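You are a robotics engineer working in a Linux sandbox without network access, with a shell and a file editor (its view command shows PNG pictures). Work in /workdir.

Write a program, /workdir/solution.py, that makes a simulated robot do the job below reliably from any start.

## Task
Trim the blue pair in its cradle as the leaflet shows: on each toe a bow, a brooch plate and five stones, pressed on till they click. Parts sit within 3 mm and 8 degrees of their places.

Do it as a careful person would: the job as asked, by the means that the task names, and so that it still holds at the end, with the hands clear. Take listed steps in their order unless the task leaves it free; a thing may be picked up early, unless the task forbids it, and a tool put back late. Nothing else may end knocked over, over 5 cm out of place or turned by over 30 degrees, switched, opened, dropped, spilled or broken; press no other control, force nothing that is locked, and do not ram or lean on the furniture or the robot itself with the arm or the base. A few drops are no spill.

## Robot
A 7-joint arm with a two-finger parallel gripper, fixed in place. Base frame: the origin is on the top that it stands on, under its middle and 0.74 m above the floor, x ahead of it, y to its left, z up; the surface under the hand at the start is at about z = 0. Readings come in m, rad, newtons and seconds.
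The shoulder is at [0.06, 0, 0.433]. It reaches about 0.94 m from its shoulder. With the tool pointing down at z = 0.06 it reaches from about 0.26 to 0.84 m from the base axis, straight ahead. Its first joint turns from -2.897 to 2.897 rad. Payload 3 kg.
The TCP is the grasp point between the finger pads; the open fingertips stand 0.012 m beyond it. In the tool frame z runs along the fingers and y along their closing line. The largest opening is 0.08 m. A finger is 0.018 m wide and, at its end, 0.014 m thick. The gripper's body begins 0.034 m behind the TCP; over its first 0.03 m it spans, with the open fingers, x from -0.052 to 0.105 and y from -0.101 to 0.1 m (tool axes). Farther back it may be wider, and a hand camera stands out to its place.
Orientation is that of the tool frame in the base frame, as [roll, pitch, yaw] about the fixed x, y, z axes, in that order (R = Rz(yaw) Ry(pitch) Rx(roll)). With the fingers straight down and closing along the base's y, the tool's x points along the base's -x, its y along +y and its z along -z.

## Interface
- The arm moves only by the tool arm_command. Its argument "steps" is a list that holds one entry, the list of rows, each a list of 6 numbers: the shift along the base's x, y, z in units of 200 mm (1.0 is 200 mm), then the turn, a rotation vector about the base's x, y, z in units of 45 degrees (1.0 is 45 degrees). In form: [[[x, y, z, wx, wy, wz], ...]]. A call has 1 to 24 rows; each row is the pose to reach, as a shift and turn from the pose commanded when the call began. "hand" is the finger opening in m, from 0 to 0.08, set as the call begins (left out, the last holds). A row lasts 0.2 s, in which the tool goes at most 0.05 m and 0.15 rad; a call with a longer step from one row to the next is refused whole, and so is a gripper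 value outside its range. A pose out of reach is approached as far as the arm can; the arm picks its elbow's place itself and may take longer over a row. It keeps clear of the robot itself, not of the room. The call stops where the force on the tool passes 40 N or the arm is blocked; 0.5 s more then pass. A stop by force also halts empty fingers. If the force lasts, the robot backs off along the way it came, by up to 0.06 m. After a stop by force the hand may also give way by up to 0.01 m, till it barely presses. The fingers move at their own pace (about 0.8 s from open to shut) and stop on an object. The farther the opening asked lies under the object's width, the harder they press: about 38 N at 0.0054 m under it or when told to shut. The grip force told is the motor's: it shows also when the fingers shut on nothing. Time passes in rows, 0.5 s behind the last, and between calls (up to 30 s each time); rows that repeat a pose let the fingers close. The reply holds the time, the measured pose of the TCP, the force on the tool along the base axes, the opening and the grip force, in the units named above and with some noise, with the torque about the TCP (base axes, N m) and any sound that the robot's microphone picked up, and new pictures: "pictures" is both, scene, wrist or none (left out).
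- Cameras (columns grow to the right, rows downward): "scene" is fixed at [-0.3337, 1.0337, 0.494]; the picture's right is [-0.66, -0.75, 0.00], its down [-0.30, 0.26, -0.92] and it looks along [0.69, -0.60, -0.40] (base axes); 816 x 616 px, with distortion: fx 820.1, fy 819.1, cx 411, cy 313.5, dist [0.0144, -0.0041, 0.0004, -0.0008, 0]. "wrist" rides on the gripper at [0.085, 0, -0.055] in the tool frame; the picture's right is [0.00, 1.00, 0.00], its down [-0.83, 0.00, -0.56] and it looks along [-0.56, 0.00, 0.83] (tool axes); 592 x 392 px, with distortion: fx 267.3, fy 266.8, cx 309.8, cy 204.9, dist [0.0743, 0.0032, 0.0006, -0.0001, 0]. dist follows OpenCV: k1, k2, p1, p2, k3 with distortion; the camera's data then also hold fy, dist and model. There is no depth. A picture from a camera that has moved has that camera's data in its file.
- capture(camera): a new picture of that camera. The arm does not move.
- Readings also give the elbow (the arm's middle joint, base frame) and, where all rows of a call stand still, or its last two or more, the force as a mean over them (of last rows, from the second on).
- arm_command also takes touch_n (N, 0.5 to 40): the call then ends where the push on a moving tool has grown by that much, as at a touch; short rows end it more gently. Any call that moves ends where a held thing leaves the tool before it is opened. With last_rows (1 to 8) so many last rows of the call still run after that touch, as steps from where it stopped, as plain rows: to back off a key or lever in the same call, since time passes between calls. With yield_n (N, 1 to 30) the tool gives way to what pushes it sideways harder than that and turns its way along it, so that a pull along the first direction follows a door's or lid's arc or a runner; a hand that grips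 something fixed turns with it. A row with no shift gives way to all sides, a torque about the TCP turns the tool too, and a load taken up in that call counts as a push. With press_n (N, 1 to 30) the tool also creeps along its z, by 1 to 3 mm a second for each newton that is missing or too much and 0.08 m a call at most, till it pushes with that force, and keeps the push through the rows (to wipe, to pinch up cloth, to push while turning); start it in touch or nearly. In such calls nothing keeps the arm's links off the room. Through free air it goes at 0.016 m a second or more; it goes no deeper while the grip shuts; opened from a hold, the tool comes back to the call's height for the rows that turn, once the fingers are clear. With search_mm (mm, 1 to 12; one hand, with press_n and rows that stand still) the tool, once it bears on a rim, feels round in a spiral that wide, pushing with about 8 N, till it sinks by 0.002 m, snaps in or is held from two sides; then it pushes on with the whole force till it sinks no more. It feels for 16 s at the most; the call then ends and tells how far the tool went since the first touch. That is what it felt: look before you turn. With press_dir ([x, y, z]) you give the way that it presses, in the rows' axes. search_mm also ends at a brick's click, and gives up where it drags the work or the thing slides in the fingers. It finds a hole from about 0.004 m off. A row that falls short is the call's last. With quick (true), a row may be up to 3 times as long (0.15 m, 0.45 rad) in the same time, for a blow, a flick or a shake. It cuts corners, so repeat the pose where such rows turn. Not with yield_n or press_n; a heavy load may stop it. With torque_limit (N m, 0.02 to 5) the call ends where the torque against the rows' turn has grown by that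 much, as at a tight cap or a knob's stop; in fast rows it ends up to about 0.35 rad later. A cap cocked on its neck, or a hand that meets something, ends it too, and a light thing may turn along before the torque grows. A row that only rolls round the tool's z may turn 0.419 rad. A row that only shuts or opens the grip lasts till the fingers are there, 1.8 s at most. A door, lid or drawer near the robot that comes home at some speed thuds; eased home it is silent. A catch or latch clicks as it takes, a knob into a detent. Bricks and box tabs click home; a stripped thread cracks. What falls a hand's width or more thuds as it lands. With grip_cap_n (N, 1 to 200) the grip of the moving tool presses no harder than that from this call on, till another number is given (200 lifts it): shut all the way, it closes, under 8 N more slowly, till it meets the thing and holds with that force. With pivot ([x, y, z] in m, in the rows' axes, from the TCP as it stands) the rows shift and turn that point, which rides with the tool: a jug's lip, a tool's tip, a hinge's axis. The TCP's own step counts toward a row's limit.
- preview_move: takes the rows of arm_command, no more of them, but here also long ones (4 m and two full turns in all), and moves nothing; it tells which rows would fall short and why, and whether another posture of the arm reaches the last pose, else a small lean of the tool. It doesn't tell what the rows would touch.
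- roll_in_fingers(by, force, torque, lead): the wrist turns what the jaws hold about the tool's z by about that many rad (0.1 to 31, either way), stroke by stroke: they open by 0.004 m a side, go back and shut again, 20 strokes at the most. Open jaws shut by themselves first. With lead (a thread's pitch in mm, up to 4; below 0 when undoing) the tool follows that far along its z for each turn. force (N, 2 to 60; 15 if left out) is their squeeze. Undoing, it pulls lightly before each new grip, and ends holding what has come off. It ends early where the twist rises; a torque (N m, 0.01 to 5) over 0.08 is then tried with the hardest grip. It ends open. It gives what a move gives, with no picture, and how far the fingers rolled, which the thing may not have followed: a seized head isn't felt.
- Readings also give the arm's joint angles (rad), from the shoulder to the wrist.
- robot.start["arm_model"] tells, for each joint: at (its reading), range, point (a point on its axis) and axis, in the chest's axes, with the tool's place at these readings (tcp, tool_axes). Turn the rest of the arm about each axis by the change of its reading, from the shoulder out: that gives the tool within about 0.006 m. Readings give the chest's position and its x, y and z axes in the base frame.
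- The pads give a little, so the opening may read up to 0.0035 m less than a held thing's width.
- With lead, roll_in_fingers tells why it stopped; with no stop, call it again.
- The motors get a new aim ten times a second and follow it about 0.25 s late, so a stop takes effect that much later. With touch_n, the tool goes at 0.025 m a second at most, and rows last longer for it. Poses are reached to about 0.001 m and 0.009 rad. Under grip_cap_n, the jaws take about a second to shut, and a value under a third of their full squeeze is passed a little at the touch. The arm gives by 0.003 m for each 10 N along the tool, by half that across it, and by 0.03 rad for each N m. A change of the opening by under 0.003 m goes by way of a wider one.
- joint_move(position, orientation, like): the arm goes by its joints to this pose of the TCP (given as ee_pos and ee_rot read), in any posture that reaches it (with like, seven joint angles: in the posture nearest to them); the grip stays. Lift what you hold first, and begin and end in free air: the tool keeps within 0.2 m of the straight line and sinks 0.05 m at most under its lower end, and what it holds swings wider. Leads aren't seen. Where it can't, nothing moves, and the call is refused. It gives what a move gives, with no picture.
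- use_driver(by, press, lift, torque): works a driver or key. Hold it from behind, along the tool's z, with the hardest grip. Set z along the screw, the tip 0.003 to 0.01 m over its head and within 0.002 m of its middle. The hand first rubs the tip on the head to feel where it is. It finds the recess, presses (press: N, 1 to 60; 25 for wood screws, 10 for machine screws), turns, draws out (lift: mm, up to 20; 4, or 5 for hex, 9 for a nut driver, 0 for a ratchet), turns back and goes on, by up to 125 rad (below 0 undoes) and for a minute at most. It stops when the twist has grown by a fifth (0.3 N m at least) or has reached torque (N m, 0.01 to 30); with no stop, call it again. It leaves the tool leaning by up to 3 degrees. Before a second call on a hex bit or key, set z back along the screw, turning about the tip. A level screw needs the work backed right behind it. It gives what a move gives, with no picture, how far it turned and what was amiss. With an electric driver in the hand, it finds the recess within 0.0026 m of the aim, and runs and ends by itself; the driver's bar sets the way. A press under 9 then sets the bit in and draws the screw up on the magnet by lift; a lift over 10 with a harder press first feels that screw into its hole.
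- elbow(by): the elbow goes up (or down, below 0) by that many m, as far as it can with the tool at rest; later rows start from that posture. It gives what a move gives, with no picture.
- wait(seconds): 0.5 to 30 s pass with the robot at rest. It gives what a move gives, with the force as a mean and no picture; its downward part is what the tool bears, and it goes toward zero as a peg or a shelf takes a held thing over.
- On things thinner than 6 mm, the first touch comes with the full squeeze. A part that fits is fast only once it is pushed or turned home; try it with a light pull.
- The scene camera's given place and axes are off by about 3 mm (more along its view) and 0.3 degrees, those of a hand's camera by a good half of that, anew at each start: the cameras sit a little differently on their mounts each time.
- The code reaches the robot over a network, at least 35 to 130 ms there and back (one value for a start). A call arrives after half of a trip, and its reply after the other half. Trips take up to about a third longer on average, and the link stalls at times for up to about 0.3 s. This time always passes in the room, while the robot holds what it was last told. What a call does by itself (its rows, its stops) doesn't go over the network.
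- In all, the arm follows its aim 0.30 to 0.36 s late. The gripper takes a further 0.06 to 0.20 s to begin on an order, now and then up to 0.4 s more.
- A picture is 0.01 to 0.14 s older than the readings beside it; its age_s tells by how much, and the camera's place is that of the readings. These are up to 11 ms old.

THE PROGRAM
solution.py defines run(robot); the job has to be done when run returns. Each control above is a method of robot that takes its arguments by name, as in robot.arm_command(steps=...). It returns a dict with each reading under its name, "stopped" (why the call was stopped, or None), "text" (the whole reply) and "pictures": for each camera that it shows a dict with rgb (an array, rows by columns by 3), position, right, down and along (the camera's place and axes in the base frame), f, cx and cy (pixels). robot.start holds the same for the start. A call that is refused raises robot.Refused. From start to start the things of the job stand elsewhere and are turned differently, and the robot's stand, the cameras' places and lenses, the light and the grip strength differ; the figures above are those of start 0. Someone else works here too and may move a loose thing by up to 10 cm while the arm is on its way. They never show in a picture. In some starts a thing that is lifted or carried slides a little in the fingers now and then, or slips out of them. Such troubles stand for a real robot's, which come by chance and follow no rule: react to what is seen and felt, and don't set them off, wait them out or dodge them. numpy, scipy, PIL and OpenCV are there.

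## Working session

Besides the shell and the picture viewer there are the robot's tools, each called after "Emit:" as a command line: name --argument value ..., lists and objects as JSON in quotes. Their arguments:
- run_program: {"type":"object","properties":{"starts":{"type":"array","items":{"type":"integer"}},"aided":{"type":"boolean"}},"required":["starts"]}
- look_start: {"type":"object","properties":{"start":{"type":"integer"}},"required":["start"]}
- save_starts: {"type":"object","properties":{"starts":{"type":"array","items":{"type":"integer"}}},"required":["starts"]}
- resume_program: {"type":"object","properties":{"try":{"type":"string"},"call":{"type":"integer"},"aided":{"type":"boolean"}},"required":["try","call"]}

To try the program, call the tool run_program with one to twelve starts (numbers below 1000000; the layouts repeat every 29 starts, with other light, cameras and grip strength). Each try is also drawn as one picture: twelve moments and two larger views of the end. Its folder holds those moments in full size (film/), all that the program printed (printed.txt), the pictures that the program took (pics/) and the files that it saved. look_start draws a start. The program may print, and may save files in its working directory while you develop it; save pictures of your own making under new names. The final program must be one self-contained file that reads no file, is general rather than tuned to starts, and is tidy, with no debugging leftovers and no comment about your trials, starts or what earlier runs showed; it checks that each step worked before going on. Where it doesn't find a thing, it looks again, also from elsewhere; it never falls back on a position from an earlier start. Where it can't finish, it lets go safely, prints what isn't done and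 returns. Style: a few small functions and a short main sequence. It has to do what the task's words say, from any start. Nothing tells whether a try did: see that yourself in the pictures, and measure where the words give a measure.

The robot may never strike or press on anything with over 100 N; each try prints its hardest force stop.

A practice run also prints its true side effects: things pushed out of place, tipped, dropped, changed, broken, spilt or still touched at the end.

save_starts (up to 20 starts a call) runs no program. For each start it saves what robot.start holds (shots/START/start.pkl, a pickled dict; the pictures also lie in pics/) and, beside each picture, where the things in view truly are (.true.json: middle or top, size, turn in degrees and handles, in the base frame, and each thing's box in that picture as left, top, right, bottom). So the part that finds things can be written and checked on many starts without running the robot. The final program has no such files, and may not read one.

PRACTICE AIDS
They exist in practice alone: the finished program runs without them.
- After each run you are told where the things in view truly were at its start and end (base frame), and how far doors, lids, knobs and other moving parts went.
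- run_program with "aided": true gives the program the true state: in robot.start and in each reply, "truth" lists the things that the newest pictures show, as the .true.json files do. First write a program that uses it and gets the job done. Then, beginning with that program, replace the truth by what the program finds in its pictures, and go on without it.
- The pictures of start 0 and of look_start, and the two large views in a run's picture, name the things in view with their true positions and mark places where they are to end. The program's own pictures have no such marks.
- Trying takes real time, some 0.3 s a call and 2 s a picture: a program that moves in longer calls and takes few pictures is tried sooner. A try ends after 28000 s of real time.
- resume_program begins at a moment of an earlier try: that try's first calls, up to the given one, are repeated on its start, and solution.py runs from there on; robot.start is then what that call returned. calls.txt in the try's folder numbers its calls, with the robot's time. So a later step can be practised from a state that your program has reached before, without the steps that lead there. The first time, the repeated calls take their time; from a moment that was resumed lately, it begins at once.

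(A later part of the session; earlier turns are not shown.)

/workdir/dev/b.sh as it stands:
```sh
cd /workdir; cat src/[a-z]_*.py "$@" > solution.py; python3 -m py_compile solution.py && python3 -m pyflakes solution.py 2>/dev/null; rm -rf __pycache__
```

Emit:
resume_program --try "043_start436" --call 62 --aided true

```text
start 436: the program ran to its end; ended at 429 s after 138 calls; force stops 0; side effects: none; picture: runs/045_start436/film.png
truly, at the start (base frame, m): shoe cradle middle [0.341, 0.278, 0.027], turned 87.0 degrees; blue left shoe middle [0.362, -0.172, 0.063], turned -76.0 degrees; blue right shoe middle [0.524, 0.03, 0.06], turned -97.0 degrees; white bow middle [0.23, 0.58, 0.024], turned -90.0 degrees; gold brooch plate middle [0.373, 0.58, 0.025], turned -90.0 degrees; white bow middle [0.298, 0.58, 0.024], turned -90.0 degrees; gold brooch plate middle [0.447, 0.58, 0.025], turned -90.0 degrees; pink stone middle [0.472, 0.446, 0.015], turned -56.0 degrees; pink stone middle [0.438, 0.675, 0.015], turned 102.0 degrees; pink stone middle [0.267, 0.425, 0.015], turned -57.0 degrees; pink stone middle [0.193, 0.421, 0.015], turned -161.0 degrees; green centre stone middle [0.135, 0.415, 0.009], turned -86.0 degrees; pink stone middle [0.288, 0.661, 0.015], turned 36.0 degrees; pink stone middle [0.176, 0.31, 0.015], turned -101.0 degrees; pink stone middle [0.508, 0.429, 0.015], turned -76.0 degrees; pink stone middle [0.345, 0.654, 0.015], turned 118.0 degrees
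truly, at the end (base frame, m): shoe cradle middle [0.341, 0.278, 0.027], turned 87.0 degrees; blue left shoe middle [0.346, 0.335, 0.081], turned -94.0 degrees; blue right shoe middle [0.329, 0.102, 0.045], turned -5.0 degrees; white bow middle [0.23, 0.58, 0.024], turned -90.0 degrees; gold brooch plate middle [0.373, 0.58, 0.025], turned -90.0 degrees; white bow middle [0.298, 0.58, 0.024], turned -90.0 degrees; gold brooch plate middle [0.447, 0.58, 0.025], turned -90.0 degrees; pink stone middle [0.472, 0.446, 0.015], turned -56.0 degrees; pink stone middle [0.438, 0.675, 0.015], turned 102.0 degrees; pink stone middle [0.267, 0.425, 0.015], turned -57.0 degrees; pink stone middle [0.193, 0.421, 0.015], turned -161.0 degrees; green centre stone middle [0.135, 0.415, 0.009], turned -86.0 degrees; pink stone middle [0.288, 0.661, 0.015], turned 36.0 degrees; pink stone middle [0.204, 0.476, 0.015], turned -56.0 degrees; pink stone middle [0.508, 0.429, 0.015], turned -75.0 degrees; pink stone middle [0.345, 0.654, 0.015], turned 118.0 degrees
Not done: SHOES
cpu 111 calls 138
```

Emit:
resume_program --try "043_start429" --call 111 --aided true

```text
start 429: the program ran to its end; ended at 450 s after 102 calls; force stops 0; side effects: none; picture: runs/046_start429/film.png
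truly, at the start (base frame, m): shoe cradle middle [0.459, -0.056, 0.027], turned 38.0 degrees; blue left shoe middle [0.223, -0.293, 0.063], turned 41.0 degrees; blue right shoe middle [0.331, -0.19, 0.063], turned 45.0 degrees; white bow middle [0.644, 0.318, 0.024], turned -135.0 degrees; gold brooch plate middle [0.745, 0.217, 0.025], turned -135.0 degrees; white bow middle [0.692, 0.27, 0.024], turned -135.0 degrees; gold brooch plate middle [0.797, 0.165, 0.025], turned -135.0 degrees; pink stone middle [0.704, 0.141, 0.015], turned -161.0 degrees; pink stone middle [0.806, 0.093, 0.015], turned -38.0 degrees; pink stone middle [0.709, 0.091, 0.015], turned 153.0 degrees; pink stone middle [0.693, -0.016, 0.015], turned 115.0 degrees; green centre stone middle [0.638, -0.01, 0.018], turned 124.0 degrees; pink stone middle [0.631, 0.076, 0.015], turned -88.0 degrees; pink stone middle [0.711, 0.008, 0.015], turned 174.0 degrees; pink stone middle [0.563, 0.262, 0.015], turned 124.0 degrees; pink stone middle [0.477, 0.245, 0.015], turned 52.0 degrees
truly, at the end (base frame, m): shoe cradle middle [0.459, -0.056, 0.027], turned 38.0 degrees; blue left shoe middle [0.504, -0.023, 0.081], turned -142.0 degrees; blue right shoe middle [0.414, -0.091, 0.081], turned -142.0 degrees; white bow middle [0.644, 0.318, 0.024], turned -135.0 degrees; gold brooch plate middle [0.745, 0.217, 0.025], turned -135.0 degrees; white bow middle [0.692, 0.27, 0.024], turned -135.0 degrees; gold brooch plate middle [0.797, 0.165, 0.025], turned -135.0 degrees; pink stone middle [0.704, 0.141, 0.015], turned -161.0 degrees; pink stone middle [0.806, 0.093, 0.015], turned -38.0 degrees; pink stone middle [0.709, 0.091, 0.015], turned 153.0 degrees; pink stone middle [0.693, -0.016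, 0.015], turned 115.0 degrees; green centre stone middle [0.638, -0.01, 0.018], turned 124.0 degrees; pink stone middle [0.631, 0.076, 0.015], turned -88.0 degrees; pink stone middle [0.711, 0.008, 0.015], turned 174.0 degrees; pink stone middle [0.563, 0.262, 0.015], turned 124.0 degrees; pink stone middle [0.477, 0.245, 0.015], turned 52.0 degrees
Not done: (only the shoes were to be done)
cpu 42 calls 102
```

```bash
cd /workdir; for d in runs/04[456]*; do echo == $d; grep "locate\|pick\|LETGO\|SETBACK\|do_step\|heard" $d/out.txt | cut -c1-135 | head -16; done
```

```text
== runs/044_start441
[34 188] locate ('left shoe', [139.4, -301.6, 9.0, -45.1, 0.0, 0.0]) 
[39 198] pick ([86.5, -3.3, 32.8, 0.8, -0.0, -0.0], 'w', 49.6, 'polar', [-69.0, 390.0, 67.0, 25.0, 0.0, -0.0], 'grip', 37.7) 
[49 214] do_step DONE 1 left shoe 
[55 223] locate ('right shoe', [292.2, -192.0, 52.0, -37.6, 11.8, 75.4]) 
[61 234] pick ([-0.0, 3.4, 59.6, 90.0, 57.8, -0.0], 'w', 5.8, 'polar', [-50.0, 312.0, 94.0, 99.0, -17.0, 12.0], 'grip', 38.0) 
[66 0] LETGO [293.1, -291.5, 15.6, -104.8, 0.0, 12.7] 5.8
[72 252] locate ('right shoe', [294.1, -292.2, 9.0, -107.0, 0.0, 0.0]) 
[80 265] pick ([86.3, 3.3, 32.5, -0.8, -0.1, -0.0], 'w', 49.4, 'polar', [-61.0, 430.0, 66.0, -47.0, -0.0, -0.0], 'grip', 37.5) 
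[89 282] do_step DONE 2 right shoe (4s)
== runs/045_start436
[34 226] locate ('left shoe', [415.9, -158.5, 9.0, -166.5, 0.0, 0.0]) 
[42 239] pick ([85.3, -3.3, 33.1, 0.8, -0.2, 0.0], 'w', 50.1, 'polar', [-33.0, 324.0, 67.0, -133.0, -0.0, 0.0], 'grip', 20.9) 
[54 266] do_step DONE 1 left shoe 
[62 274] locate ('right shoe', [393.7, 128.7, 55.1, 158.3, 5.7, -91.1]) 
[68 284] SETBACK in pick the arm was stopped: stopped in row 5: the held thing left the tool; the commanded pose is now the measured on
[86 321] locate ('right shoe', [392.9, 130.2, 54.1, 159.1, 5.1, -91.4]) (2s)
[94 334] SETBACK in pick the arm was stopped: stopped in row 5: the held thing left the tool; the commanded pose is now the measured on
[125 410] locate ('right shoe', [394.7, 134.6, 53.9, 161.3, 5.0, -91.3]) (2s)
[131 420] SETBACK in pick the arm was stopped: stopped in row 5: the held thing left the tool; the commanded pose is now the measured o
== runs/046_start429
[31 330] locate ('left shoe', [185.6, -250.2, 9.0, -49.7, 0.0, 0.0]) 
[39 344] pick ([86.4, -3.3, 32.6, 0.8, 0.2, 0.0], 'w', 49.3, 'polar', [-61.0, 365.0, 67.0, 12.0, 0.0, 0.0], 'grip', 40.3) 
[50 366] do_step DONE 1 left shoe 
[56 373] locate ('right shoe', [404.8, -301.4, 55.0, 40.3, 9.3, 91.9]) 
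[63 385] pick ([0.0, 7.8, 56.6, 90.0, 78.0, 0.0], 'w', 5.4, 'polar', [-42.0, 513.0, 84.0, 170.0, -14.0, 9.0], 'grip', 41.9) 
[69 0] LETGO [311.2, -270.1, 29.0, 134.8, -0.0, 32.9] 5.4
[78 413] locate ('right shoe', [308.2, -272.7, 9.0, 131.8, 0.0, 0.0]) 
[87 427] pick ([86.6, 3.3, 32.3, -0.8, -0.1, 0.0], 'w', 49.7, 'polar', [-48.0, 283.0, 66.0, 179.0, 0.0, 0.0], 'grip', 41.5) 
[99 443] do_step DONE 2 right shoe (4s)
```

```bash
cd /workdir && grep -n "def post_holds" -A32 src/g_handle.py && diff -r src src_040 | head -300
```

```text
38:def post_holds():
39-    """Holds on a toppled shoe's post, so aslant that the hand can lean over and stand it up."""
40-    holds = []
41-    for yaw, lean in product((90, -90), (38, 48, 58, 68, 78, 90, -38, -48)):
42-        hand = pose(z=46, yaw=yaw) @ pose(-3 * np.sign(lean)) @ grip_at(lean)
43-        holds.append((abs(lean - np.clip(lean, -30, 58)), hand @ inv(grip_at(0)), 6, 0))
44-    return holds
45-
46-
47-def pick_options(bench, part, site=None):
48-    """Grips on a part; those that cannot seat it at the site without a new grip cost more."""
49-    kind, place, options = part.kind, part.place, []
50-    holds, turns = post_holds() if part.toppled else list(kind.holds), kind.turns
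51-    upright = bool(kind not in STONES or tilt(place) < 20)
52-    if kind in STONES:
53-        holds = holds * upright + [(1, pose(x, 0, 1.8), *holds[0][2:]) for x in (0, 3, -3)]
54-    if not upright:
55-        lowest = max(apply(place, skin(kind.solid, 3))[:, 2].min(), bench.floor(part.middle))
56-        place = pose(*part.middle[:2], lowest, np.degrees(np.arctan2(place[1, 2], place[0, 2])))
57-        turns = [pose(), pose(yaw=180)] if tilt(part.place) < 135 else turns
58-    for (cost, tips, width, steepest), lean in product(holds, LEANS):
59-        if abs(lean) > steepest:
60-            continue
61-        grip, onward = grip_at(lean), 0
62-        if upright and site is not None:
63-            onward = next(seat_options(bench, part, tips @ grip, site, width, 0.3), [20])[0]
64-        ways = [way for turn in turns for way in approaches(kind, place @ turn @ tips)]
65-        for extra, there in ways:
66-            hand = there @ grip
67-            if not upright:
68-                held = inv(hand) @ part.place
69-                onward = tilt(pose(pitch=uprighting_lean(held)) @ held) / 2
70-            failures = sum(np.abs((hand - other)[:3] * (15, 15, 15, 1)).max() < 2.5
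diff -r src/c_things.py src_040/c_things.py
35,46d34
< def toppled_shoe(side):
<     """The blue profile of a shoe that lies with one side up, its yaws and its pose of rest."""
<     rest = pose(z=44.5, pitch=11.4, roll=76.3 * side)
<     vamp = [(-69, 0, 9), (-10, -6, 37), (13, 10, 43), (30, 30, 30), (45, 34, 22), (62, 31, 19),
<             (45, 36, 7), (20, 37, 2), (-10, 30, 2), (-40, 15, 3), (-69, 0, 7)]
<     back = [(175, 0, 100), (180, 0, 75), (178, 0, 58), (168, 0, 30), (164, 0, 5)]
<     breast, collar = [(146, 0, 5), (143, 0, 42)], [(128, 28, 59), (150, 26, 80), (168, 12, 98)]
<     runs = [apply(rest, np.multiply(run, (1, side, 1))) for run in (vamp, back, breast, collar)]
<     shape = np.vstack([outline(run[::side], BLUE, 6, closed=False) for run in runs])
<     return shape, range(0, 360, 2), rest
< 
< 
64c52
<                 travel=18.0, fallen=[toppled_shoe(1), toppled_shoe(-1)])
---
>                 travel=18.0)
189,192d176
< 
<     @property
<     def toppled(self):
<         return self.kind in SHOES and bool(tilt(self.place) > 40)
diff -r src/f_find.py src_040/f_find.py
70,94d69
< def note_matches(bench, views, kinds, level, most):
<     """Note the best matches on a level, up to so many of each kind."""
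<     found = [(kind, *match) for kind in kinds
<              for match in matches(views, kind, level, WORK_AREA, 0.4)]
<     for kind, *match in sorted(found, key=lambda match: -match[1]):
<         known = sum(thing.kind is kind for thing in bench.things)
<         if known < most + sum(thing.score < 0.3 for thing in bench.loose(kind)):
<             note_lead(bench, kind, *match)
< 
< 
< def note_toppled(bench, views, level):
<     """See whether a shoe that was not clearly seen standing lies on its side."""
<     def clarity(kind):
<         return max((thing.score for thing in bench.things if thing.kind is kind), default=0)
< 
<     kind = min(SHOES, key=clarity)
<     if clarity(kind) > 0.7:
<         return
<     found = [(score, place @ rest) for view, (shape, yaws, rest) in product(views, kind.fallen)
<              for score, place in scan(view, shape, level, WORK_AREA, kind.step, yaws, 0.56)]
<     for score, place in nlargest(1, found, key=itemgetter(0)):
<         bench.forget(bench.loose(kind))
<         bench.things.append(Thing(kind, place, None, score))
< 
< 
105,108c80,86
<     note_matches(bench, views, SHOES, raised(mat, MAT_TOP), 1)
<     note_toppled(bench, views, raised(mat, MAT_TOP))
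<     for kind, level, most in ((RACK, MAT_TOP, 1), (BOW, 18, 2), (PLATE, 18, 2)):
<         note_matches(bench, views, [kind], raised(mat, level), most)
---
>     for kinds, level, most in ((SHOES, 9, 1), ([RACK], 9, 1), ([BOW], 18, 2), ([PLATE], 18, 2)):
>         found = [(kind, *match) for kind in kinds
>                  for match in matches(views, kind, raised(mat, level), WORK_AREA, 0.4)]
>         for kind, *match in sorted(found, key=lambda match: -match[1]):
>             known = sum(thing.kind is kind for thing in bench.things)
>             if known < most + sum(thing.score < 0.3 for thing in bench.loose(kind)):
>                 note_lead(bench, kind, *match)
287,291c265,266
< def shoe_views(bench, shoe):
<     """Two views into a shoe: over its toe or, if it has toppled, from its open side."""
<     place = shoe.place
<     yaw = np.degrees(np.arctan2(-place[1, 2], -place[0, 2])) if shoe.toppled else heading(place)
<     return [bench.look(apply(place, (55, 0, 45)), 150, slant, yaw) for slant in (22, 38)]
---
> def shoe_views(bench, place):
>     return [bench.look(apply(place, (55, 0, 45)), 150, slant, heading(place)) for slant in (22, 38)]
300,313d274
< def fit_toppled(views, kind, place):
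<     """Like fit_shoe, for one that lies on its side, perhaps on top of something."""
<     shape, _, rest = kind.fallen[int(place[2, 1] < 0)]
<     levels = [level for view, rise in product(views, (0, 12, 24))
<               for _, level in scan(view, shape, raised(place @ inv(rest), rise), (30, 30),
<                                    kind.step, range(-10, 11, 2), 0.2)[:1]]
<     seeds = [guess @ pose(55, 0, 45, yaw, roll=roll) @ pose(-55, 0, -45)
<              for guess in [place] + [level @ rest for level in levels]
<              for yaw, roll in product((-7, 0, 7), (-15, 0, 15))]
<     rough = [fit(kind.shape, seed, views, (6, 6, 6, 5, 5, 8), 8) for seed in seeds]
<     return max((fit(kind.shape, guess, views, (3, 3, 3, 3, 3, 4))
<                 for guess, _ in nlargest(4, rough, key=itemgetter(1))), key=itemgetter(1))
< 
< 
316,317c277,278
<     views, fitter = shoe_views(bench, lead), fit_toppled if lead.toppled else fit_shoe
<     fits = {kind: fitter(views, kind, lead.place) for kind in SHOES}
---
>     views = shoe_views(bench, lead.place)
>     fits = {kind: fit_shoe(views, kind, lead.place) for kind in SHOES}
324d284
<     lead.kind, lead.local, lead.score = kind, place, 1.0
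326,329c286,288
<     if len(floors) == 1 and not lead.toppled:
<         level = pose(*place[:2, 3], max(floors), heading(place))
<         level, match = fit(kind.shape, level, views, (3, 3, 0, 2), 5)
<         lead.local = level if match > quality - 0.15 else place
---
>     level = pose(*place[:2, 3], max(floors), heading(place))
>     level, match = fit(kind.shape, level, views, (3, 3, 0, 2), 5)
>     lead.kind, lead.local = kind, level if len(floors) == 1 and match > quality - 0.15 else place
diff -r src/g_handle.py src_040/g_handle.py
38,46d37
< def post_holds():
<     """Holds on a toppled shoe's post, so aslant that the hand can lean over and stand it up."""
<     holds = []
<     for yaw, lean in product((90, -90), (38, 48, 58, 68, 78, 90, -38, -48)):
<         hand = pose(z=46, yaw=yaw) @ pose(-3 * np.sign(lean)) @ grip_at(lean)
<         holds.append((abs(lean - np.clip(lean, -30, 58)), hand @ inv(grip_at(0)), 6, 0))
<     return holds
< 
< 
50c41
<     holds, turns = post_holds() if part.toppled else list(kind.holds), kind.turns
---
>     holds, turns = list(kind.holds), kind.turns
136d126
<     in_sight = kind in SHOES and not part.toppled
138,139c128,129
<     bench.go(hover, opening, picture=in_sight)
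<     if in_sight and fit(kind.shape, part.place, [arm.view()], (2, 2, 1, 1), 4)[1] < 0.3:
---
>     bench.go(hover, opening, picture=kind in SHOES)
>     if kind in SHOES and fit(kind.shape, part.place, [arm.view()], (2, 2, 1, 1), 4)[1] < 0.3:
diff -r src/h_main.py src_040/h_main.py
113c113
<     views = shoe_views(bench, shoe)
---
>     views = shoe_views(bench, shoe.place)
```

```bash
cd /workdir && sh dev/b.sh && tail -5 solution.py && python3 dev/lint.py; awk 'length>100' solution.py | wc -l; wc -l solution.py; grep -n "open(\|np.load\|imwrite\|truth\|pickle" solution.py; cp solution.py dev/solution_047.py; rm -rf src_047; cp -r src src_047; cat dev/t040.txt | head -3; cat dev/chk2.py
```

```text
        cradle.part = bench.loose(CRADLE)[0]
        persist(bench, make_room, [Thing(step.kind, step.slot, cradle.part) for step in steps[:2]])
        undone = trim(bench, steps)
    persist(bench, retire)
    print('Not done: ' + ', '.join(undone) if undone else 'Both shoes are trimmed.')
long scan 34
long pick_options 28
retire unused {'attempt'}
unused def __init__
unused def __post_init__
unused def __init__
unused def __init__
long route 33
undefined set()
blank runs 0 trailing 0 "se 'Both shoes are trimmed.')\n"
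0
1856 solution.py
436 341 278 87;S 347 333 81 -92;S 341 222 81 -93;B 403 331 75 -92;P 403 332 82 176;B 398 218 75 -92;P 398 218 82 177;k 414 319 87;k 385 207 87;k 416 343 87;k 390 320 87;G 398 218 90;k 410 230 87;k 392 344 87;k 409 206 87;k 386 231 87
437 513 -36 49;S 551 5 81 -131;S 478 -80 81 -131;B 593 -32 75 -132;P 594 -33 82 -42;B 520 -117 75 -130;P 520 -117 82 140;k 518 -100 87;k 595 -50 87;k 503 -119 87;k 611 -32 87;G 520 -117 90;k 522 -134 87;k 537 -116 87;k 577 -34 87;k 593 -16 87
438 395 -1 -171;S 340 -8 81 9;S 450 10 81 9;B 442 66 75 -171;P 330 48 82 -81;B 330 48 75 -170;P 442 66 82 -81;k 320 35 87;k 432 52 87;k 340 62 87;k 344 38 87;G 442 66 90;k 316 58 87;k 452 79 87;k 456 56 87;k 428 76 87
"""Offsets of bow, plate and stones from their places on their own shoe."""
import sys, numpy as np
for line in open(sys.argv[1]):
    if not line.strip(): continue
    head,*rest=line.split(';'); T=[t.split() for t in rest]
    shoes=[(np.array([float(t[1]),float(t[2])]),np.radians(float(t[4])-90)) for t in T if t[0]=='S']
    worst={}
    for k,x,y,*_ in T:
        if k=='S': continue
        nom=[(-56.7+i,j) for i in(12,-12) for j in(12,-12)] if k=='k' else [(-56.7,0)]
        d=min(np.hypot(*(np.array([[np.cos(a),np.sin(a)],[-np.sin(a),np.cos(a)]])@(np.array([float(x),float(y)])-c)-q)) for c,a in shoes for q in nom)
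        worst[k]=max(worst.get(k,0),d)
    print(head.split()[0],{k:round(float(v),1) for k,v in worst.items()})
```

Emit:
run_program --starts '[446,447,448,449,450,451,452,453,454,455]'

```text
start 446: the program ran to its end; ended at 613 s after 375 calls; force stops 0; side effects: none; picture: runs/047_start446/film.png
truly, at the start (base frame, m): shoe cradle middle [0.375, 0.22, 0.027], turned -90.0 degrees; blue left shoe middle [0.35, -0.172, 0.063], turned -78.0 degrees; blue right shoe middle [0.368, 0.0, 0.063], turned 90.0 degrees; white bow middle [0.23, 0.58, 0.024], turned -90.0 degrees; gold brooch plate middle [0.373, 0.58, 0.025], turned -90.0 degrees; white bow middle [0.298, 0.58, 0.024], turned -90.0 degrees; gold brooch plate middle [0.447, 0.58, 0.025], turned -90.0 degrees; pink stone middle [0.32, 0.463, 0.015], turned -58.0 degrees; pink stone middle [0.197, 0.385, 0.015], turned 135.0 degrees; pink stone middle [0.257, 0.38, 0.015], turned 106.0 degrees; pink stone middle [0.399, 0.457, 0.015], turned -139.0 degrees; green centre stone middle [0.379, 0.07, 0.018], turned -109.0 degrees; pink stone middle [0.447, 0.378, 0.015], turned -54.0 degrees; pink stone middle [0.455, 0.426, 0.015], turned 28.0 degrees; pink stone middle [-0.005, 0.374, 0.006], turned 93.0 degrees; pink stone middle [0.397, 0.394, 0.015], turned -111.0 degrees
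truly, at the end (base frame, m): shoe cradle middle [0.375, 0.22, 0.027], turned -90.0 degrees; blue left shoe middle [0.374, 0.163, 0.081], turned 91.0 degrees; blue right shoe middle [0.373, 0.276, 0.081], turned 89.0 degrees; white bow middle [0.318, 0.163, 0.075], turned -88.0 degrees; gold brooch plate middle [0.317, 0.163, 0.082], turned 0.0 degrees; white bow middle [0.317, 0.277, 0.075], turned -90.0 degrees; gold brooch plate middle [0.317, 0.277, 0.082], turned -1.0 degrees; pink stone middle [0.305, 0.15, 0.087], turned -56.0 degrees; pink stone middle [0.305, 0.29, 0.087], turned 77.0 degrees; pink stone middle [0.305, 0.266, 0.087], turned -79.0 degrees; green centre stone middle [0.317, 0.277, 0.09], turned -64.0 degrees; pink stone middle [0.329, 0.175, 0.087], turned 66.0 degrees; pink stone middle [0.329, 0.265, 0.087], turned -16.0 degrees; pink stone middle [0.329, 0.289, 0.087], turned 122.0 degrees; pink stone middle [0.305, 0.174, 0.087], turned -52.0 degrees; green centre stone middle [0.318, 0.163, 0.09], turned 149.0 degrees
Both shoes are trimmed.

start 447: the program ran to its end; ended at 632 s after 385 calls; force stops 0; side effects: none; picture: runs/047_start447/film.png
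truly, at the start (base frame, m): shoe cradle middle [0.342, 0.226, 0.027], turned -98.0 degrees; blue left shoe middle [0.392, -0.163, 0.063], turned 84.0 degrees; blue right shoe middle [0.391, -0.023, 0.063], turned -92.0 degrees; white bow middle [0.23, 0.58, 0.024], turned -90.0 degrees; gold brooch plate middle [0.373, 0.58, 0.025], turned -90.0 degrees; white bow middle [0.298, 0.58, 0.024], turned -90.0 degrees; gold brooch plate middle [0.447, 0.58, 0.025], turned -90.0 degrees; pink stone middle [0.025, 0.387, 0.006], turned 27.0 degrees; pink stone middle [0.388, 0.656, 0.015], turned 33.0 degrees; pink stone middle [0.186, 0.633, 0.015], turned -29.0 degrees; pink stone middle [0.507, 0.596, 0.015], turned 145.0 degrees; green centre stone middle [0.205, 0.503, 0.018], turned -159.0 degrees; pink stone middle [0.476, 0.673, 0.015], turned 71.0 degrees; pink stone middle [0.22, 0.443, 0.015], turned -164.0 degrees; pink stone middle [0.444, 0.465, 0.015], turned 163.0 degrees; pink stone middle [0.466, 0.413, 0.015], turned -3.0 degrees
truly, at the end (base frame, m): shoe cradle middle [0.342, 0.226, 0.027], turned -98.0 degrees; blue left shoe middle [0.331, 0.171, 0.081], turned 82.0 degrees; blue right shoe middle [0.348, 0.282, 0.081], turned 81.0 degrees; white bow middle [0.275, 0.178, 0.075], turned -98.0 degrees; gold brooch plate middle [0.275, 0.178, 0.082], turned 171.0 degrees; white bow middle [0.292, 0.291, 0.075], turned -99.0 degrees; gold brooch plate middle [0.293, 0.291, 0.082], turned -6.0 degrees; pink stone middle [0.265, 0.192, 0.087], turned -55.0 degrees; pink stone middle [0.279, 0.28, 0.087], turned 87.0 degrees; pink stone middle [0.282, 0.304, 0.087], turned -80.0 degrees; pink stone middle [0.303, 0.278, 0.087], turned -102.0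 degrees; green centre stone middle [0.275, 0.179, 0.09], turned 165.0 degrees; pink stone middle [0.306, 0.302, 0.087], turned 77.0 degrees; pink stone middle [0.289, 0.188, 0.087], turned 157.0 degrees; pink stone middle [0.262, 0.168, 0.087], turned 19.0 degrees; green centre stone middle [0.292, 0.291, 0.09], turned -104.0 degrees
Setback: the brooch plate has slipped out
Both shoes are trimmed.

start 448: the program ran to its end; ended at 723 s after 458 calls; force stops 0; side effects: none; picture: runs/047_start448/film.png
truly, at the start (base frame, m): shoe cradle middle [0.375, 0.22, 0.027], turned -90.0 degrees; blue left shoe middle [0.377, -0.165, 0.063], turned 95.0 degrees; blue right shoe middle [0.368, 0.0, 0.063], turned 90.0 degrees; white bow middle [0.23, 0.58, 0.024], turned -90.0 degrees; gold brooch plate middle [0.373, 0.58, 0.025], turned -90.0 degrees; white bow middle [0.298, 0.58, 0.024], turned -90.0 degrees; gold brooch plate middle [0.447, 0.58, 0.025], turned -90.0 degrees; pink stone middle [0.339, 0.456, 0.015], turned -64.0 degrees; pink stone middle [0.127, 0.438, 0.007], turned -90.0 degrees; pink stone middle [0.437, 0.68, 0.015], turned 134.0 degrees; pink stone middle [0.225, 0.647, 0.015], turned -15.0 degrees; green centre stone middle [0.344, 0.375, 0.018], turned -66.0 degrees; pink stone middle [0.171, 0.547, 0.015], turned 9.0 degrees; pink stone middle [0.453, 0.43, 0.015], turned 74.0 degrees; pink stone middle [0.494, 0.378, 0.015], turned -178.0 degrees; pink stone middle [0.211, 0.192, 0.015], turned 42.0 degrees
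truly, at the end (base frame, m): shoe cradle middle [0.375, 0.22, 0.027], turned -90.0 degrees; blue left shoe middle [0.372, 0.165, 0.081], turned 90.0 degrees; blue right shoe middle [0.373, 0.276, 0.081], turned 89.0 degrees; white bow middle [0.315, 0.165, 0.075], turned -90.0 degrees; gold brooch plate middle [0.316, 0.164, 0.082], turned -179.0 degrees; white bow middle [0.316, 0.277, 0.075], turned -88.0 degrees; gold brooch plate middle [0.316, 0.277, 0.082], turned 179.0 degrees; pink stone middle [0.303, 0.176, 0.087], turned -31.0 degrees; pink stone middle [0.304, 0.266, 0.087], turned 166.0 degrees; pink stone middle [0.304, 0.29, 0.087], turned 75.0 degrees; pink stone middle [0.328, 0.289, 0.087], turned -56.0 degrees; green centre stone middle [0.315, 0.164, 0.09], turned -109.0 degrees; pink stone middle [0.304, 0.152, 0.087], turned -32.0 degrees; pink stone middle [0.328, 0.265, 0.087], turned 119.0 degrees; pink stone middle [0.327, 0.176, 0.087], turned 58.0 degrees; green centre stone middle [0.316, 0.277, 0.09], turned -33.0 degrees
Both shoes are trimmed.

start 449: the program ran to its end; ended at 719 s after 447 calls; force stops 0; side effects: none; picture: runs/047_start449/film.png
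truly, at the start (base frame, m): shoe cradle middle [0.456, -0.074, 0.027], turned -135.0 degrees; blue left shoe middle [0.279, -0.398, 0.063], turned -124.0 degrees; blue right shoe middle [0.296, -0.225, 0.063], turned 45.0 degrees; white bow middle [0.608, 0.283, 0.024], turned -135.0 degrees; gold brooch plate middle [0.709, 0.182, 0.025], turned -135.0 degrees; white bow middle [0.656, 0.235, 0.024], turned -135.0 degrees; gold brooch plate middle [0.762, 0.129, 0.025], turned -135.0 degrees; pink stone middle [0.483, 0.251, 0.015], turned 62.0 degrees; pink stone middle [0.75, 0.064, 0.015], turned 9.0 degrees; pink stone middle [0.748, 0.27, 0.015], turned 62.0 degrees; pink stone middle [0.7, -0.024, 0.015], turned 114.0 degrees; green centre stone middle [0.56, 0.144, 0.018], turned 46.0 degrees; pink stone middle [0.45, 0.213, 0.015], turned -111.0 degrees; pink stone middle [0.5, 0.209, 0.015], turned -173.0 degrees; pink stone middle [0.407, 0.185, 0.015], turned 139.0 degrees; pink stone middle [0.624, 0.137, 0.015], turned -15.0 degrees
truly, at the end (base frame, m): shoe cradle middle [0.456, -0.074, 0.027], turned -135.0 degrees; blue left shoe middle [0.416, -0.113, 0.081], turned 46.0 degrees; blue right shoe middle [0.494, -0.034, 0.081], turned 44.0 degrees; white bow middle [0.375, -0.074, 0.075], turned -135.0 degrees; gold brooch plate middle [0.375, -0.074, 0.082], turned 135.0 degrees; white bow middle [0.455, 0.007, 0.075], turned -137.0 degrees; gold brooch plate middle [0.455, 0.006, 0.082], turned 135.0 degrees; pink stone middle [0.375, -0.057, 0.087], turned -43.0 degrees; pink stone middle [0.438, 0.006, 0.087], turned 76.0 degrees; pink stone middle [0.455, -0.011, 0.087], turned -17.0 degrees; pink stone middle [0.455, 0.023, 0.087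], turned -125.0 degrees; green centre stone middle [0.375, -0.074, 0.09], turned 1.0 degrees; pink stone middle [0.358, -0.074, 0.087], turned -98.0 degrees; pink stone middle [0.392, -0.074, 0.087], turned 142.0 degrees; pink stone middle [0.375, -0.091, 0.087], turned 49.0 degrees; pink stone middle [0.472, 0.006, 0.087], turned 29.0 degrees
Both shoes are trimmed.

start 450: the program ran to its end; ended at 600 s after 377 calls; force stops 0; side effects: none; picture: runs/047_start450/film.png
truly, at the start (base frame, m): shoe cradle middle [0.415, -0.096, 0.027], turned -126.0 degrees; blue left shoe middle [0.179, -0.342, 0.063], turned 45.0 degrees; blue right shoe middle [0.26, -0.261, 0.063], turned 45.0 degrees; white bow middle [0.573, 0.247, 0.024], turned -135.0 degrees; gold brooch plate middle [0.674, 0.146, 0.025], turned -135.0 degrees; white bow middle [0.621, 0.199, 0.024], turned -135.0 degrees; gold brooch plate middle [0.726, 0.094, 0.025], turned -135.0 degrees; pink stone middle [0.503, 0.143, 0.015], turned -121.0 degrees; pink stone middle [0.446, 0.147, 0.015], turned -138.0 degrees; pink stone middle [0.602, 0.022, 0.015], turned -84.0 degrees; pink stone middle [0.688, 0.006, 0.015], turned -148.0 degrees; green centre stone middle [0.361, 0.122, 0.018], turned -99.0 degrees; pink stone middle [0.43, 0.229, 0.006], turned 108.0 degrees; pink stone middle [0.485, 0.286, 0.006], turned 97.0 degrees; pink stone middle [0.489, 0.234, 0.015], turned 16.0 degrees; pink stone middle [0.784, 0.158, 0.015], turned 79.0 degrees
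truly, at the end (base frame, m): shoe cradle middle [0.415, -0.096, 0.027], turned -126.0 degrees; blue left shoe middle [0.38, -0.139, 0.081], turned 54.0 degrees; blue right shoe middle [0.448, -0.049, 0.081], turned 53.0 degrees; white bow middle [0.334, -0.107, 0.075], turned -126.0 degrees; gold brooch plate middle [0.335, -0.106, 0.082], turned 144.0 degrees; white bow middle [0.403, -0.015, 0.075], turned -126.0 degrees; gold brooch plate middle [0.403, -0.015, 0.082], turned -37.0 degrees; pink stone middle [0.332, -0.09, 0.087], turned -172.0 degrees; pink stone middle [0.386, -0.017, 0.087], turned -85.0 degrees; pink stone middle [0.405, -0.032, 0.087], turned -169.0 degrees; green centre stone middle [0.334, -0.106, 0.09], turned -120.0 degrees; pink stone middle [0.318, -0.109, 0.087], turned 162.0 degrees; pink stone middle [0.42, -0.012, 0.087], turned -14.0 degrees; pink stone middle [0.352, -0.104, 0.087], turned -21.0 degrees; pink stone middle [0.4, 0.002, 0.087], turned 28.0 degrees; green centre stone middle [0.403, -0.015, 0.09], turned -143.0 degrees
Both shoes are trimmed.

start 451: the program ran to its end; ended at 640 s after 390 calls; force stops 0; side effects: none; picture: runs/047_start451/film.png
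truly, at the start (base frame, m): shoe cradle middle [0.375, 0.27, 0.027], turned -90.0 degrees; blue left shoe middle [0.372, -0.079, 0.063], turned 78.0 degrees; blue right shoe middle [0.368, 0.05, 0.063], turned 90.0 degrees; white bow middle [0.23, 0.63, 0.024], turned -90.0 degrees; gold brooch plate middle [0.373, 0.63, 0.025], turned -90.0 degrees; white bow middle [0.298, 0.63, 0.024], turned -90.0 degrees; gold brooch plate middle [0.447, 0.63, 0.025], turned -90.0 degrees; pink stone middle [0.18, 0.375, 0.015], turned 141.0 degrees; pink stone middle [0.069, 0.499, 0.006], turned 42.0 degrees; pink stone middle [0.216, 0.245, 0.015], turned 159.0 degrees; pink stone middle [0.16, 0.655, 0.015], turned 86.0 degrees; green centre stone middle [0.512, 0.485, 0.018], turned 59.0 degrees; pink stone middle [0.218, 0.444, 0.015], turned 94.0 degrees; pink stone middle [0.491, 0.409, 0.015], turned 141.0 degrees; pink stone middle [0.415, 0.461, 0.015], turned 29.0 degrees; pink stone middle [0.509, 0.604, 0.015], turned 123.0 degrees
truly, at the end (base frame, m): shoe cradle middle [0.375, 0.27, 0.027], turned -90.0 degrees; blue left shoe middle [0.373, 0.214, 0.081], turned 90.0 degrees; blue right shoe middle [0.372, 0.325, 0.081], turned 90.0 degrees; white bow middle [0.316, 0.214, 0.075], turned -90.0 degrees; gold brooch plate middle [0.316, 0.214, 0.082], turned 180.0 degrees; white bow middle [0.316, 0.325, 0.075], turned -90.0 degrees; gold brooch plate middle [0.316, 0.325, 0.082], turned 178.0 degrees; pink stone middle [0.328, 0.202, 0.087], turned 33.0 degrees; pink stone middle [0.305, 0.226, 0.087], turned -64.0 degrees; pink stone middle [0.304, 0.314, 0.087], turned -143.0 degrees; pink stone middle [0.305, 0.338, 0.087], turned -5.0 degrees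; green centre stone middle [0.316, 0.325, 0.09], turned 42.0 degrees; pink stone middle [0.329, 0.226, 0.087], turned 64.0 degrees; pink stone middle [0.304, 0.202, 0.087], turned -90.0 degrees; pink stone middle [0.329, 0.337, 0.087], turned 27.0 degrees; pink stone middle [0.328, 0.313, 0.087], turned -120.0 degrees
Both shoes are trimmed.

start 452: the program ran to its end; ended at 642 s after 379 calls; force stops 0; side effects: none; picture: runs/047_start452/film.png
truly, at the start (base frame, m): shoe cradle middle [0.375, 0.32, 0.027], turned -90.0 degrees; blue left shoe middle [0.413, -0.006, 0.063], turned 84.0 degrees; blue right shoe middle [0.368, 0.1, 0.063], turned 90.0 degrees; white bow middle [0.23, 0.68, 0.024], turned -90.0 degrees; gold brooch plate middle [0.373, 0.68, 0.025], turned -90.0 degrees; white bow middle [0.298, 0.68, 0.024], turned -90.0 degrees; gold brooch plate middle [0.447, 0.68, 0.025], turned -90.0 degrees; pink stone middle [0.38, 0.546, 0.015], turned 108.0 degrees; pink stone middle [0.273, 0.552, 0.015], turned 31.0 degrees; pink stone middle [0.188, 0.442, 0.015], turned 148.0 degrees; pink stone middle [0.511, 0.602, 0.015], turned 95.0 degrees; green centre stone middle [0.31, 0.476, 0.018], turned 147.0 degrees; pink stone middle [0.339, 0.745, 0.015], turned 136.0 degrees; pink stone middle [0.467, 0.565, 0.015], turned 169.0 degrees; pink stone middle [0.201, 0.242, 0.015], turned -92.0 degrees; pink stone middle [0.441, 0.623, 0.015], turned 60.0 degrees
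truly, at the end (base frame, m): shoe cradle middle [0.375, 0.32, 0.027], turned -90.0 degrees; blue left shoe middle [0.374, 0.264, 0.081], turned 91.0 degrees; blue right shoe middle [0.372, 0.376, 0.081], turned 90.0 degrees; white bow middle [0.318, 0.263, 0.075], turned -89.0 degrees; gold brooch plate middle [0.317, 0.264, 0.082], turned -180.0 degrees; white bow middle [0.316, 0.376, 0.075], turned -90.0 degrees; gold brooch plate middle [0.316, 0.376, 0.082], turned -90.0 degrees; pink stone middle [0.305, 0.276, 0.087], turned 19.0 degrees; pink stone middle [0.329, 0.276, 0.087], turned -13.0 degrees; pink stone middle [0.304, 0.364, 0.087], turned 125.0 degrees; green centre stone middle [0.317, 0.264, 0.09], turned 104.0 degrees; pink stone middle [0.328, 0.364, 0.087], turned 28.0 degrees; pink stone middle [0.328, 0.388, 0.087], turned 169.0 degrees; pink stone middle [0.305, 0.252, 0.087], turned -31.0 degrees; pink stone middle [0.304, 0.388, 0.087], turned -29.0 degrees; green centre stone middle [0.316, 0.376, 0.09], turned 19.0 degrees
Setback: the centre stone did not go home
Both shoes are trimmed.

start 453: the program ran to its end; ended at 593 s after 328 calls; force stops 0; side effects: none; picture: runs/047_start453/film.png
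truly, at the start (base frame, m): shoe cradle middle [0.491, -0.039, 0.027], turned -135.0 degrees; blue left shoe middle [0.201, -0.269, 0.063], turned 41.0 degrees; blue right shoe middle [0.325, -0.17, 0.063], turned -122.0 degrees; white bow middle [0.644, 0.318, 0.024], turned -135.0 degrees; gold brooch plate middle [0.745, 0.217, 0.025], turned -135.0 degrees; white bow middle [0.692, 0.27, 0.024], turned -135.0 degrees; gold brooch plate middle [0.797, 0.165, 0.025], turned -135.0 degrees; pink stone middle [0.73, 0.057, 0.015], turned -44.0 degrees; pink stone middle [0.438, 0.185, 0.015], turned -126.0 degrees; pink stone middle [0.691, 0.405, 0.015], turned -47.0 degrees; pink stone middle [0.619, 0.257, 0.015], turned 69.0 degrees; green centre stone middle [0.787, 0.059, 0.018], turned -67.0 degrees; pink stone middle [0.542, 0.295, 0.015], turned 71.0 degrees; pink stone middle [0.564, 0.093, 0.015], turned 32.0 degrees; pink stone middle [0.463, 0.23, 0.015], turned 71.0 degrees; pink stone middle [0.734, 0.322, 0.015], turned 166.0 degrees
truly, at the end (base frame, m): shoe cradle middle [0.491, -0.039, 0.027], turned -135.0 degrees; blue left shoe middle [0.45, -0.077, 0.081], turned 45.0 degrees; blue right shoe middle [0.53, 0.002, 0.081], turned 45.0 degrees; white bow middle [0.41, -0.038, 0.075], turned -135.0 degrees; gold brooch plate middle [0.41, -0.037, 0.082], turned -45.0 degrees; white bow middle [0.491, 0.043, 0.075], turned -135.0 degrees; gold brooch plate middle [0.491, 0.043, 0.082], turned -46.0 degrees; pink stone middle [0.49, 0.026, 0.087], turned -60.0 degrees; pink stone middle [0.427, -0.037, 0.087], turned -66.0 degrees; pink stone middle [0.491, 0.06, 0.087], turned -107.0 degrees; pink stone middle [0.474, 0.043, 0.087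], turned 112.0 degrees; green centre stone middle [0.49, 0.043, 0.09], turned -83.0 degrees; pink stone middle [0.41, -0.02, 0.087], turned 11.0 degrees; pink stone middle [0.393, -0.037, 0.087], turned 87.0 degrees; pink stone middle [0.508, 0.042, 0.087], turned -134.0 degrees; green centre stone middle [0.41, -0.038, 0.09], turned 168.0 degrees
Both shoes are trimmed.

start 454: the program ran to its end; ended at 747 s after 429 calls; force stops 0; side effects: none; picture: runs/047_start454/film.png
truly, at the start (base frame, m): shoe cradle middle [0.375, 0.27, 0.027], turned -90.0 degrees; blue left shoe middle [0.369, -0.065, 0.063], turned 90.0 degrees; blue right shoe middle [0.408, 0.042, 0.063], turned 85.0 degrees; white bow middle [0.23, 0.63, 0.024], turned -90.0 degrees; gold brooch plate middle [0.373, 0.63, 0.025], turned -90.0 degrees; white bow middle [0.298, 0.63, 0.024], turned -90.0 degrees; gold brooch plate middle [0.447, 0.63, 0.025], turned -90.0 degrees; pink stone middle [0.455, 0.489, 0.015], turned 121.0 degrees; pink stone middle [0.182, 0.39, 0.015], turned 34.0 degrees; pink stone middle [0.493, 0.426, 0.015], turned -161.0 degrees; pink stone middle [0.44, 0.41, 0.015], turned 11.0 degrees; green centre stone middle [0.21, 0.707, 0.018], turned 60.0 degrees; pink stone middle [0.141, 0.569, 0.006], turned -46.0 degrees; pink stone middle [0.508, 0.614, 0.015], turned -114.0 degrees; pink stone middle [0.512, 0.473, 0.015], turned 146.0 degrees; pink stone middle [0.383, 0.689, 0.015], turned 176.0 degrees
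truly, at the end (base frame, m): shoe cradle middle [0.375, 0.27, 0.027], turned -90.0 degrees; blue left shoe middle [0.373, 0.214, 0.081], turned 90.0 degrees; blue right shoe middle [0.372, 0.326, 0.081], turned 91.0 degrees; white bow middle [0.317, 0.214, 0.075], turned -90.0 degrees; gold brooch plate middle [0.317, 0.214, 0.082], turned -1.0 degrees; white bow middle [0.316, 0.326, 0.075], turned -90.0 degrees; gold brooch plate middle [0.315, 0.326, 0.082], turned 1.0 degrees; pink stone middle [0.304, 0.314, 0.087], turned 167.0 degrees; pink stone middle [0.329, 0.226, 0.087], turned 96.0 degrees; pink stone middle [0.305, 0.202, 0.087], turned -76.0 degrees; green centre stone middle [0.316, 0.326, 0.09], turned 16.0 degrees; pink stone middle [0.305, 0.226, 0.087], turned -92.0 degrees; pink stone middle [0.327, 0.338, 0.087], turned -80.0 degrees; pink stone middle [0.328, 0.314, 0.087], turned -95.0 degrees; pink stone middle [0.303, 0.338, 0.087], turned 73.0 degrees; green centre stone middle [0.317, 0.214, 0.09], turned 74.0 degrees
Both shoes are trimmed.

start 455: the program ran to its end; ended at 800 s after 453 calls; force stops 0; side effects: none; picture: runs/047_start455/film.png
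truly, at the start (base frame, m): shoe cradle middle [0.491, -0.039, 0.027], turned -135.0 degrees; blue left shoe middle [0.288, -0.291, 0.063], turned 41.0 degrees; blue right shoe middle [0.331, -0.19, 0.063], turned 45.0 degrees; white bow middle [0.644, 0.318, 0.024], turned -135.0 degrees; gold brooch plate middle [0.745, 0.217, 0.025], turned -135.0 degrees; white bow middle [0.692, 0.27, 0.024], turned -135.0 degrees; gold brooch plate middle [0.797, 0.165, 0.025], turned -135.0 degrees; pink stone middle [0.646, 0.048, 0.015], turned -83.0 degrees; pink stone middle [0.524, 0.237, 0.015], turned -123.0 degrees; pink stone middle [0.563, 0.252, 0.015], turned 50.0 degrees; pink stone middle [0.578, 0.088, 0.015], turned -137.0 degrees; green centre stone middle [0.475, 0.185, 0.018], turned 114.0 degrees; pink stone middle [0.38, 0.138, 0.015], turned 77.0 degrees; pink stone middle [0.689, -0.017, 0.015], turned -72.0 degrees; pink stone middle [0.456, 0.365, 0.006], turned -1.0 degrees; pink stone middle [0.393, 0.09, 0.015], turned 63.0 degrees
truly, at the end (base frame, m): shoe cradle middle [0.491, -0.039, 0.027], turned -135.0 degrees; blue left shoe middle [0.45, -0.077, 0.081], turned 45.0 degrees; blue right shoe middle [0.53, 0.001, 0.081], turned 44.0 degrees; white bow middle [0.41, -0.038, 0.075], turned -135.0 degrees; gold brooch plate middle [0.409, -0.037, 0.082], turned -45.0 degrees; white bow middle [0.491, 0.042, 0.075], turned -135.0 degrees; gold brooch plate middle [0.491, 0.042, 0.082], turned 134.0 degrees; pink stone middle [0.508, 0.042, 0.087], turned -84.0 degrees; pink stone middle [0.393, -0.037, 0.087], turned -154.0 degrees; pink stone middle [0.41, -0.02, 0.087], turned -7.0 degrees; pink stone middle [0.409, -0.054, 0.087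], turned 87.0 degrees; green centre stone middle [0.41, -0.038, 0.09], turned 82.0 degrees; pink stone middle [0.491, 0.059, 0.087], turned 45.0 degrees; pink stone middle [0.491, 0.025, 0.087], turned -136.0 degrees; pink stone middle [0.426, -0.037, 0.087], turned 43.0 degrees; pink stone middle [0.474, 0.043, 0.087], turned 76.0 degrees
Setback: no left shoe was found
Both shoes are trimmed.
```

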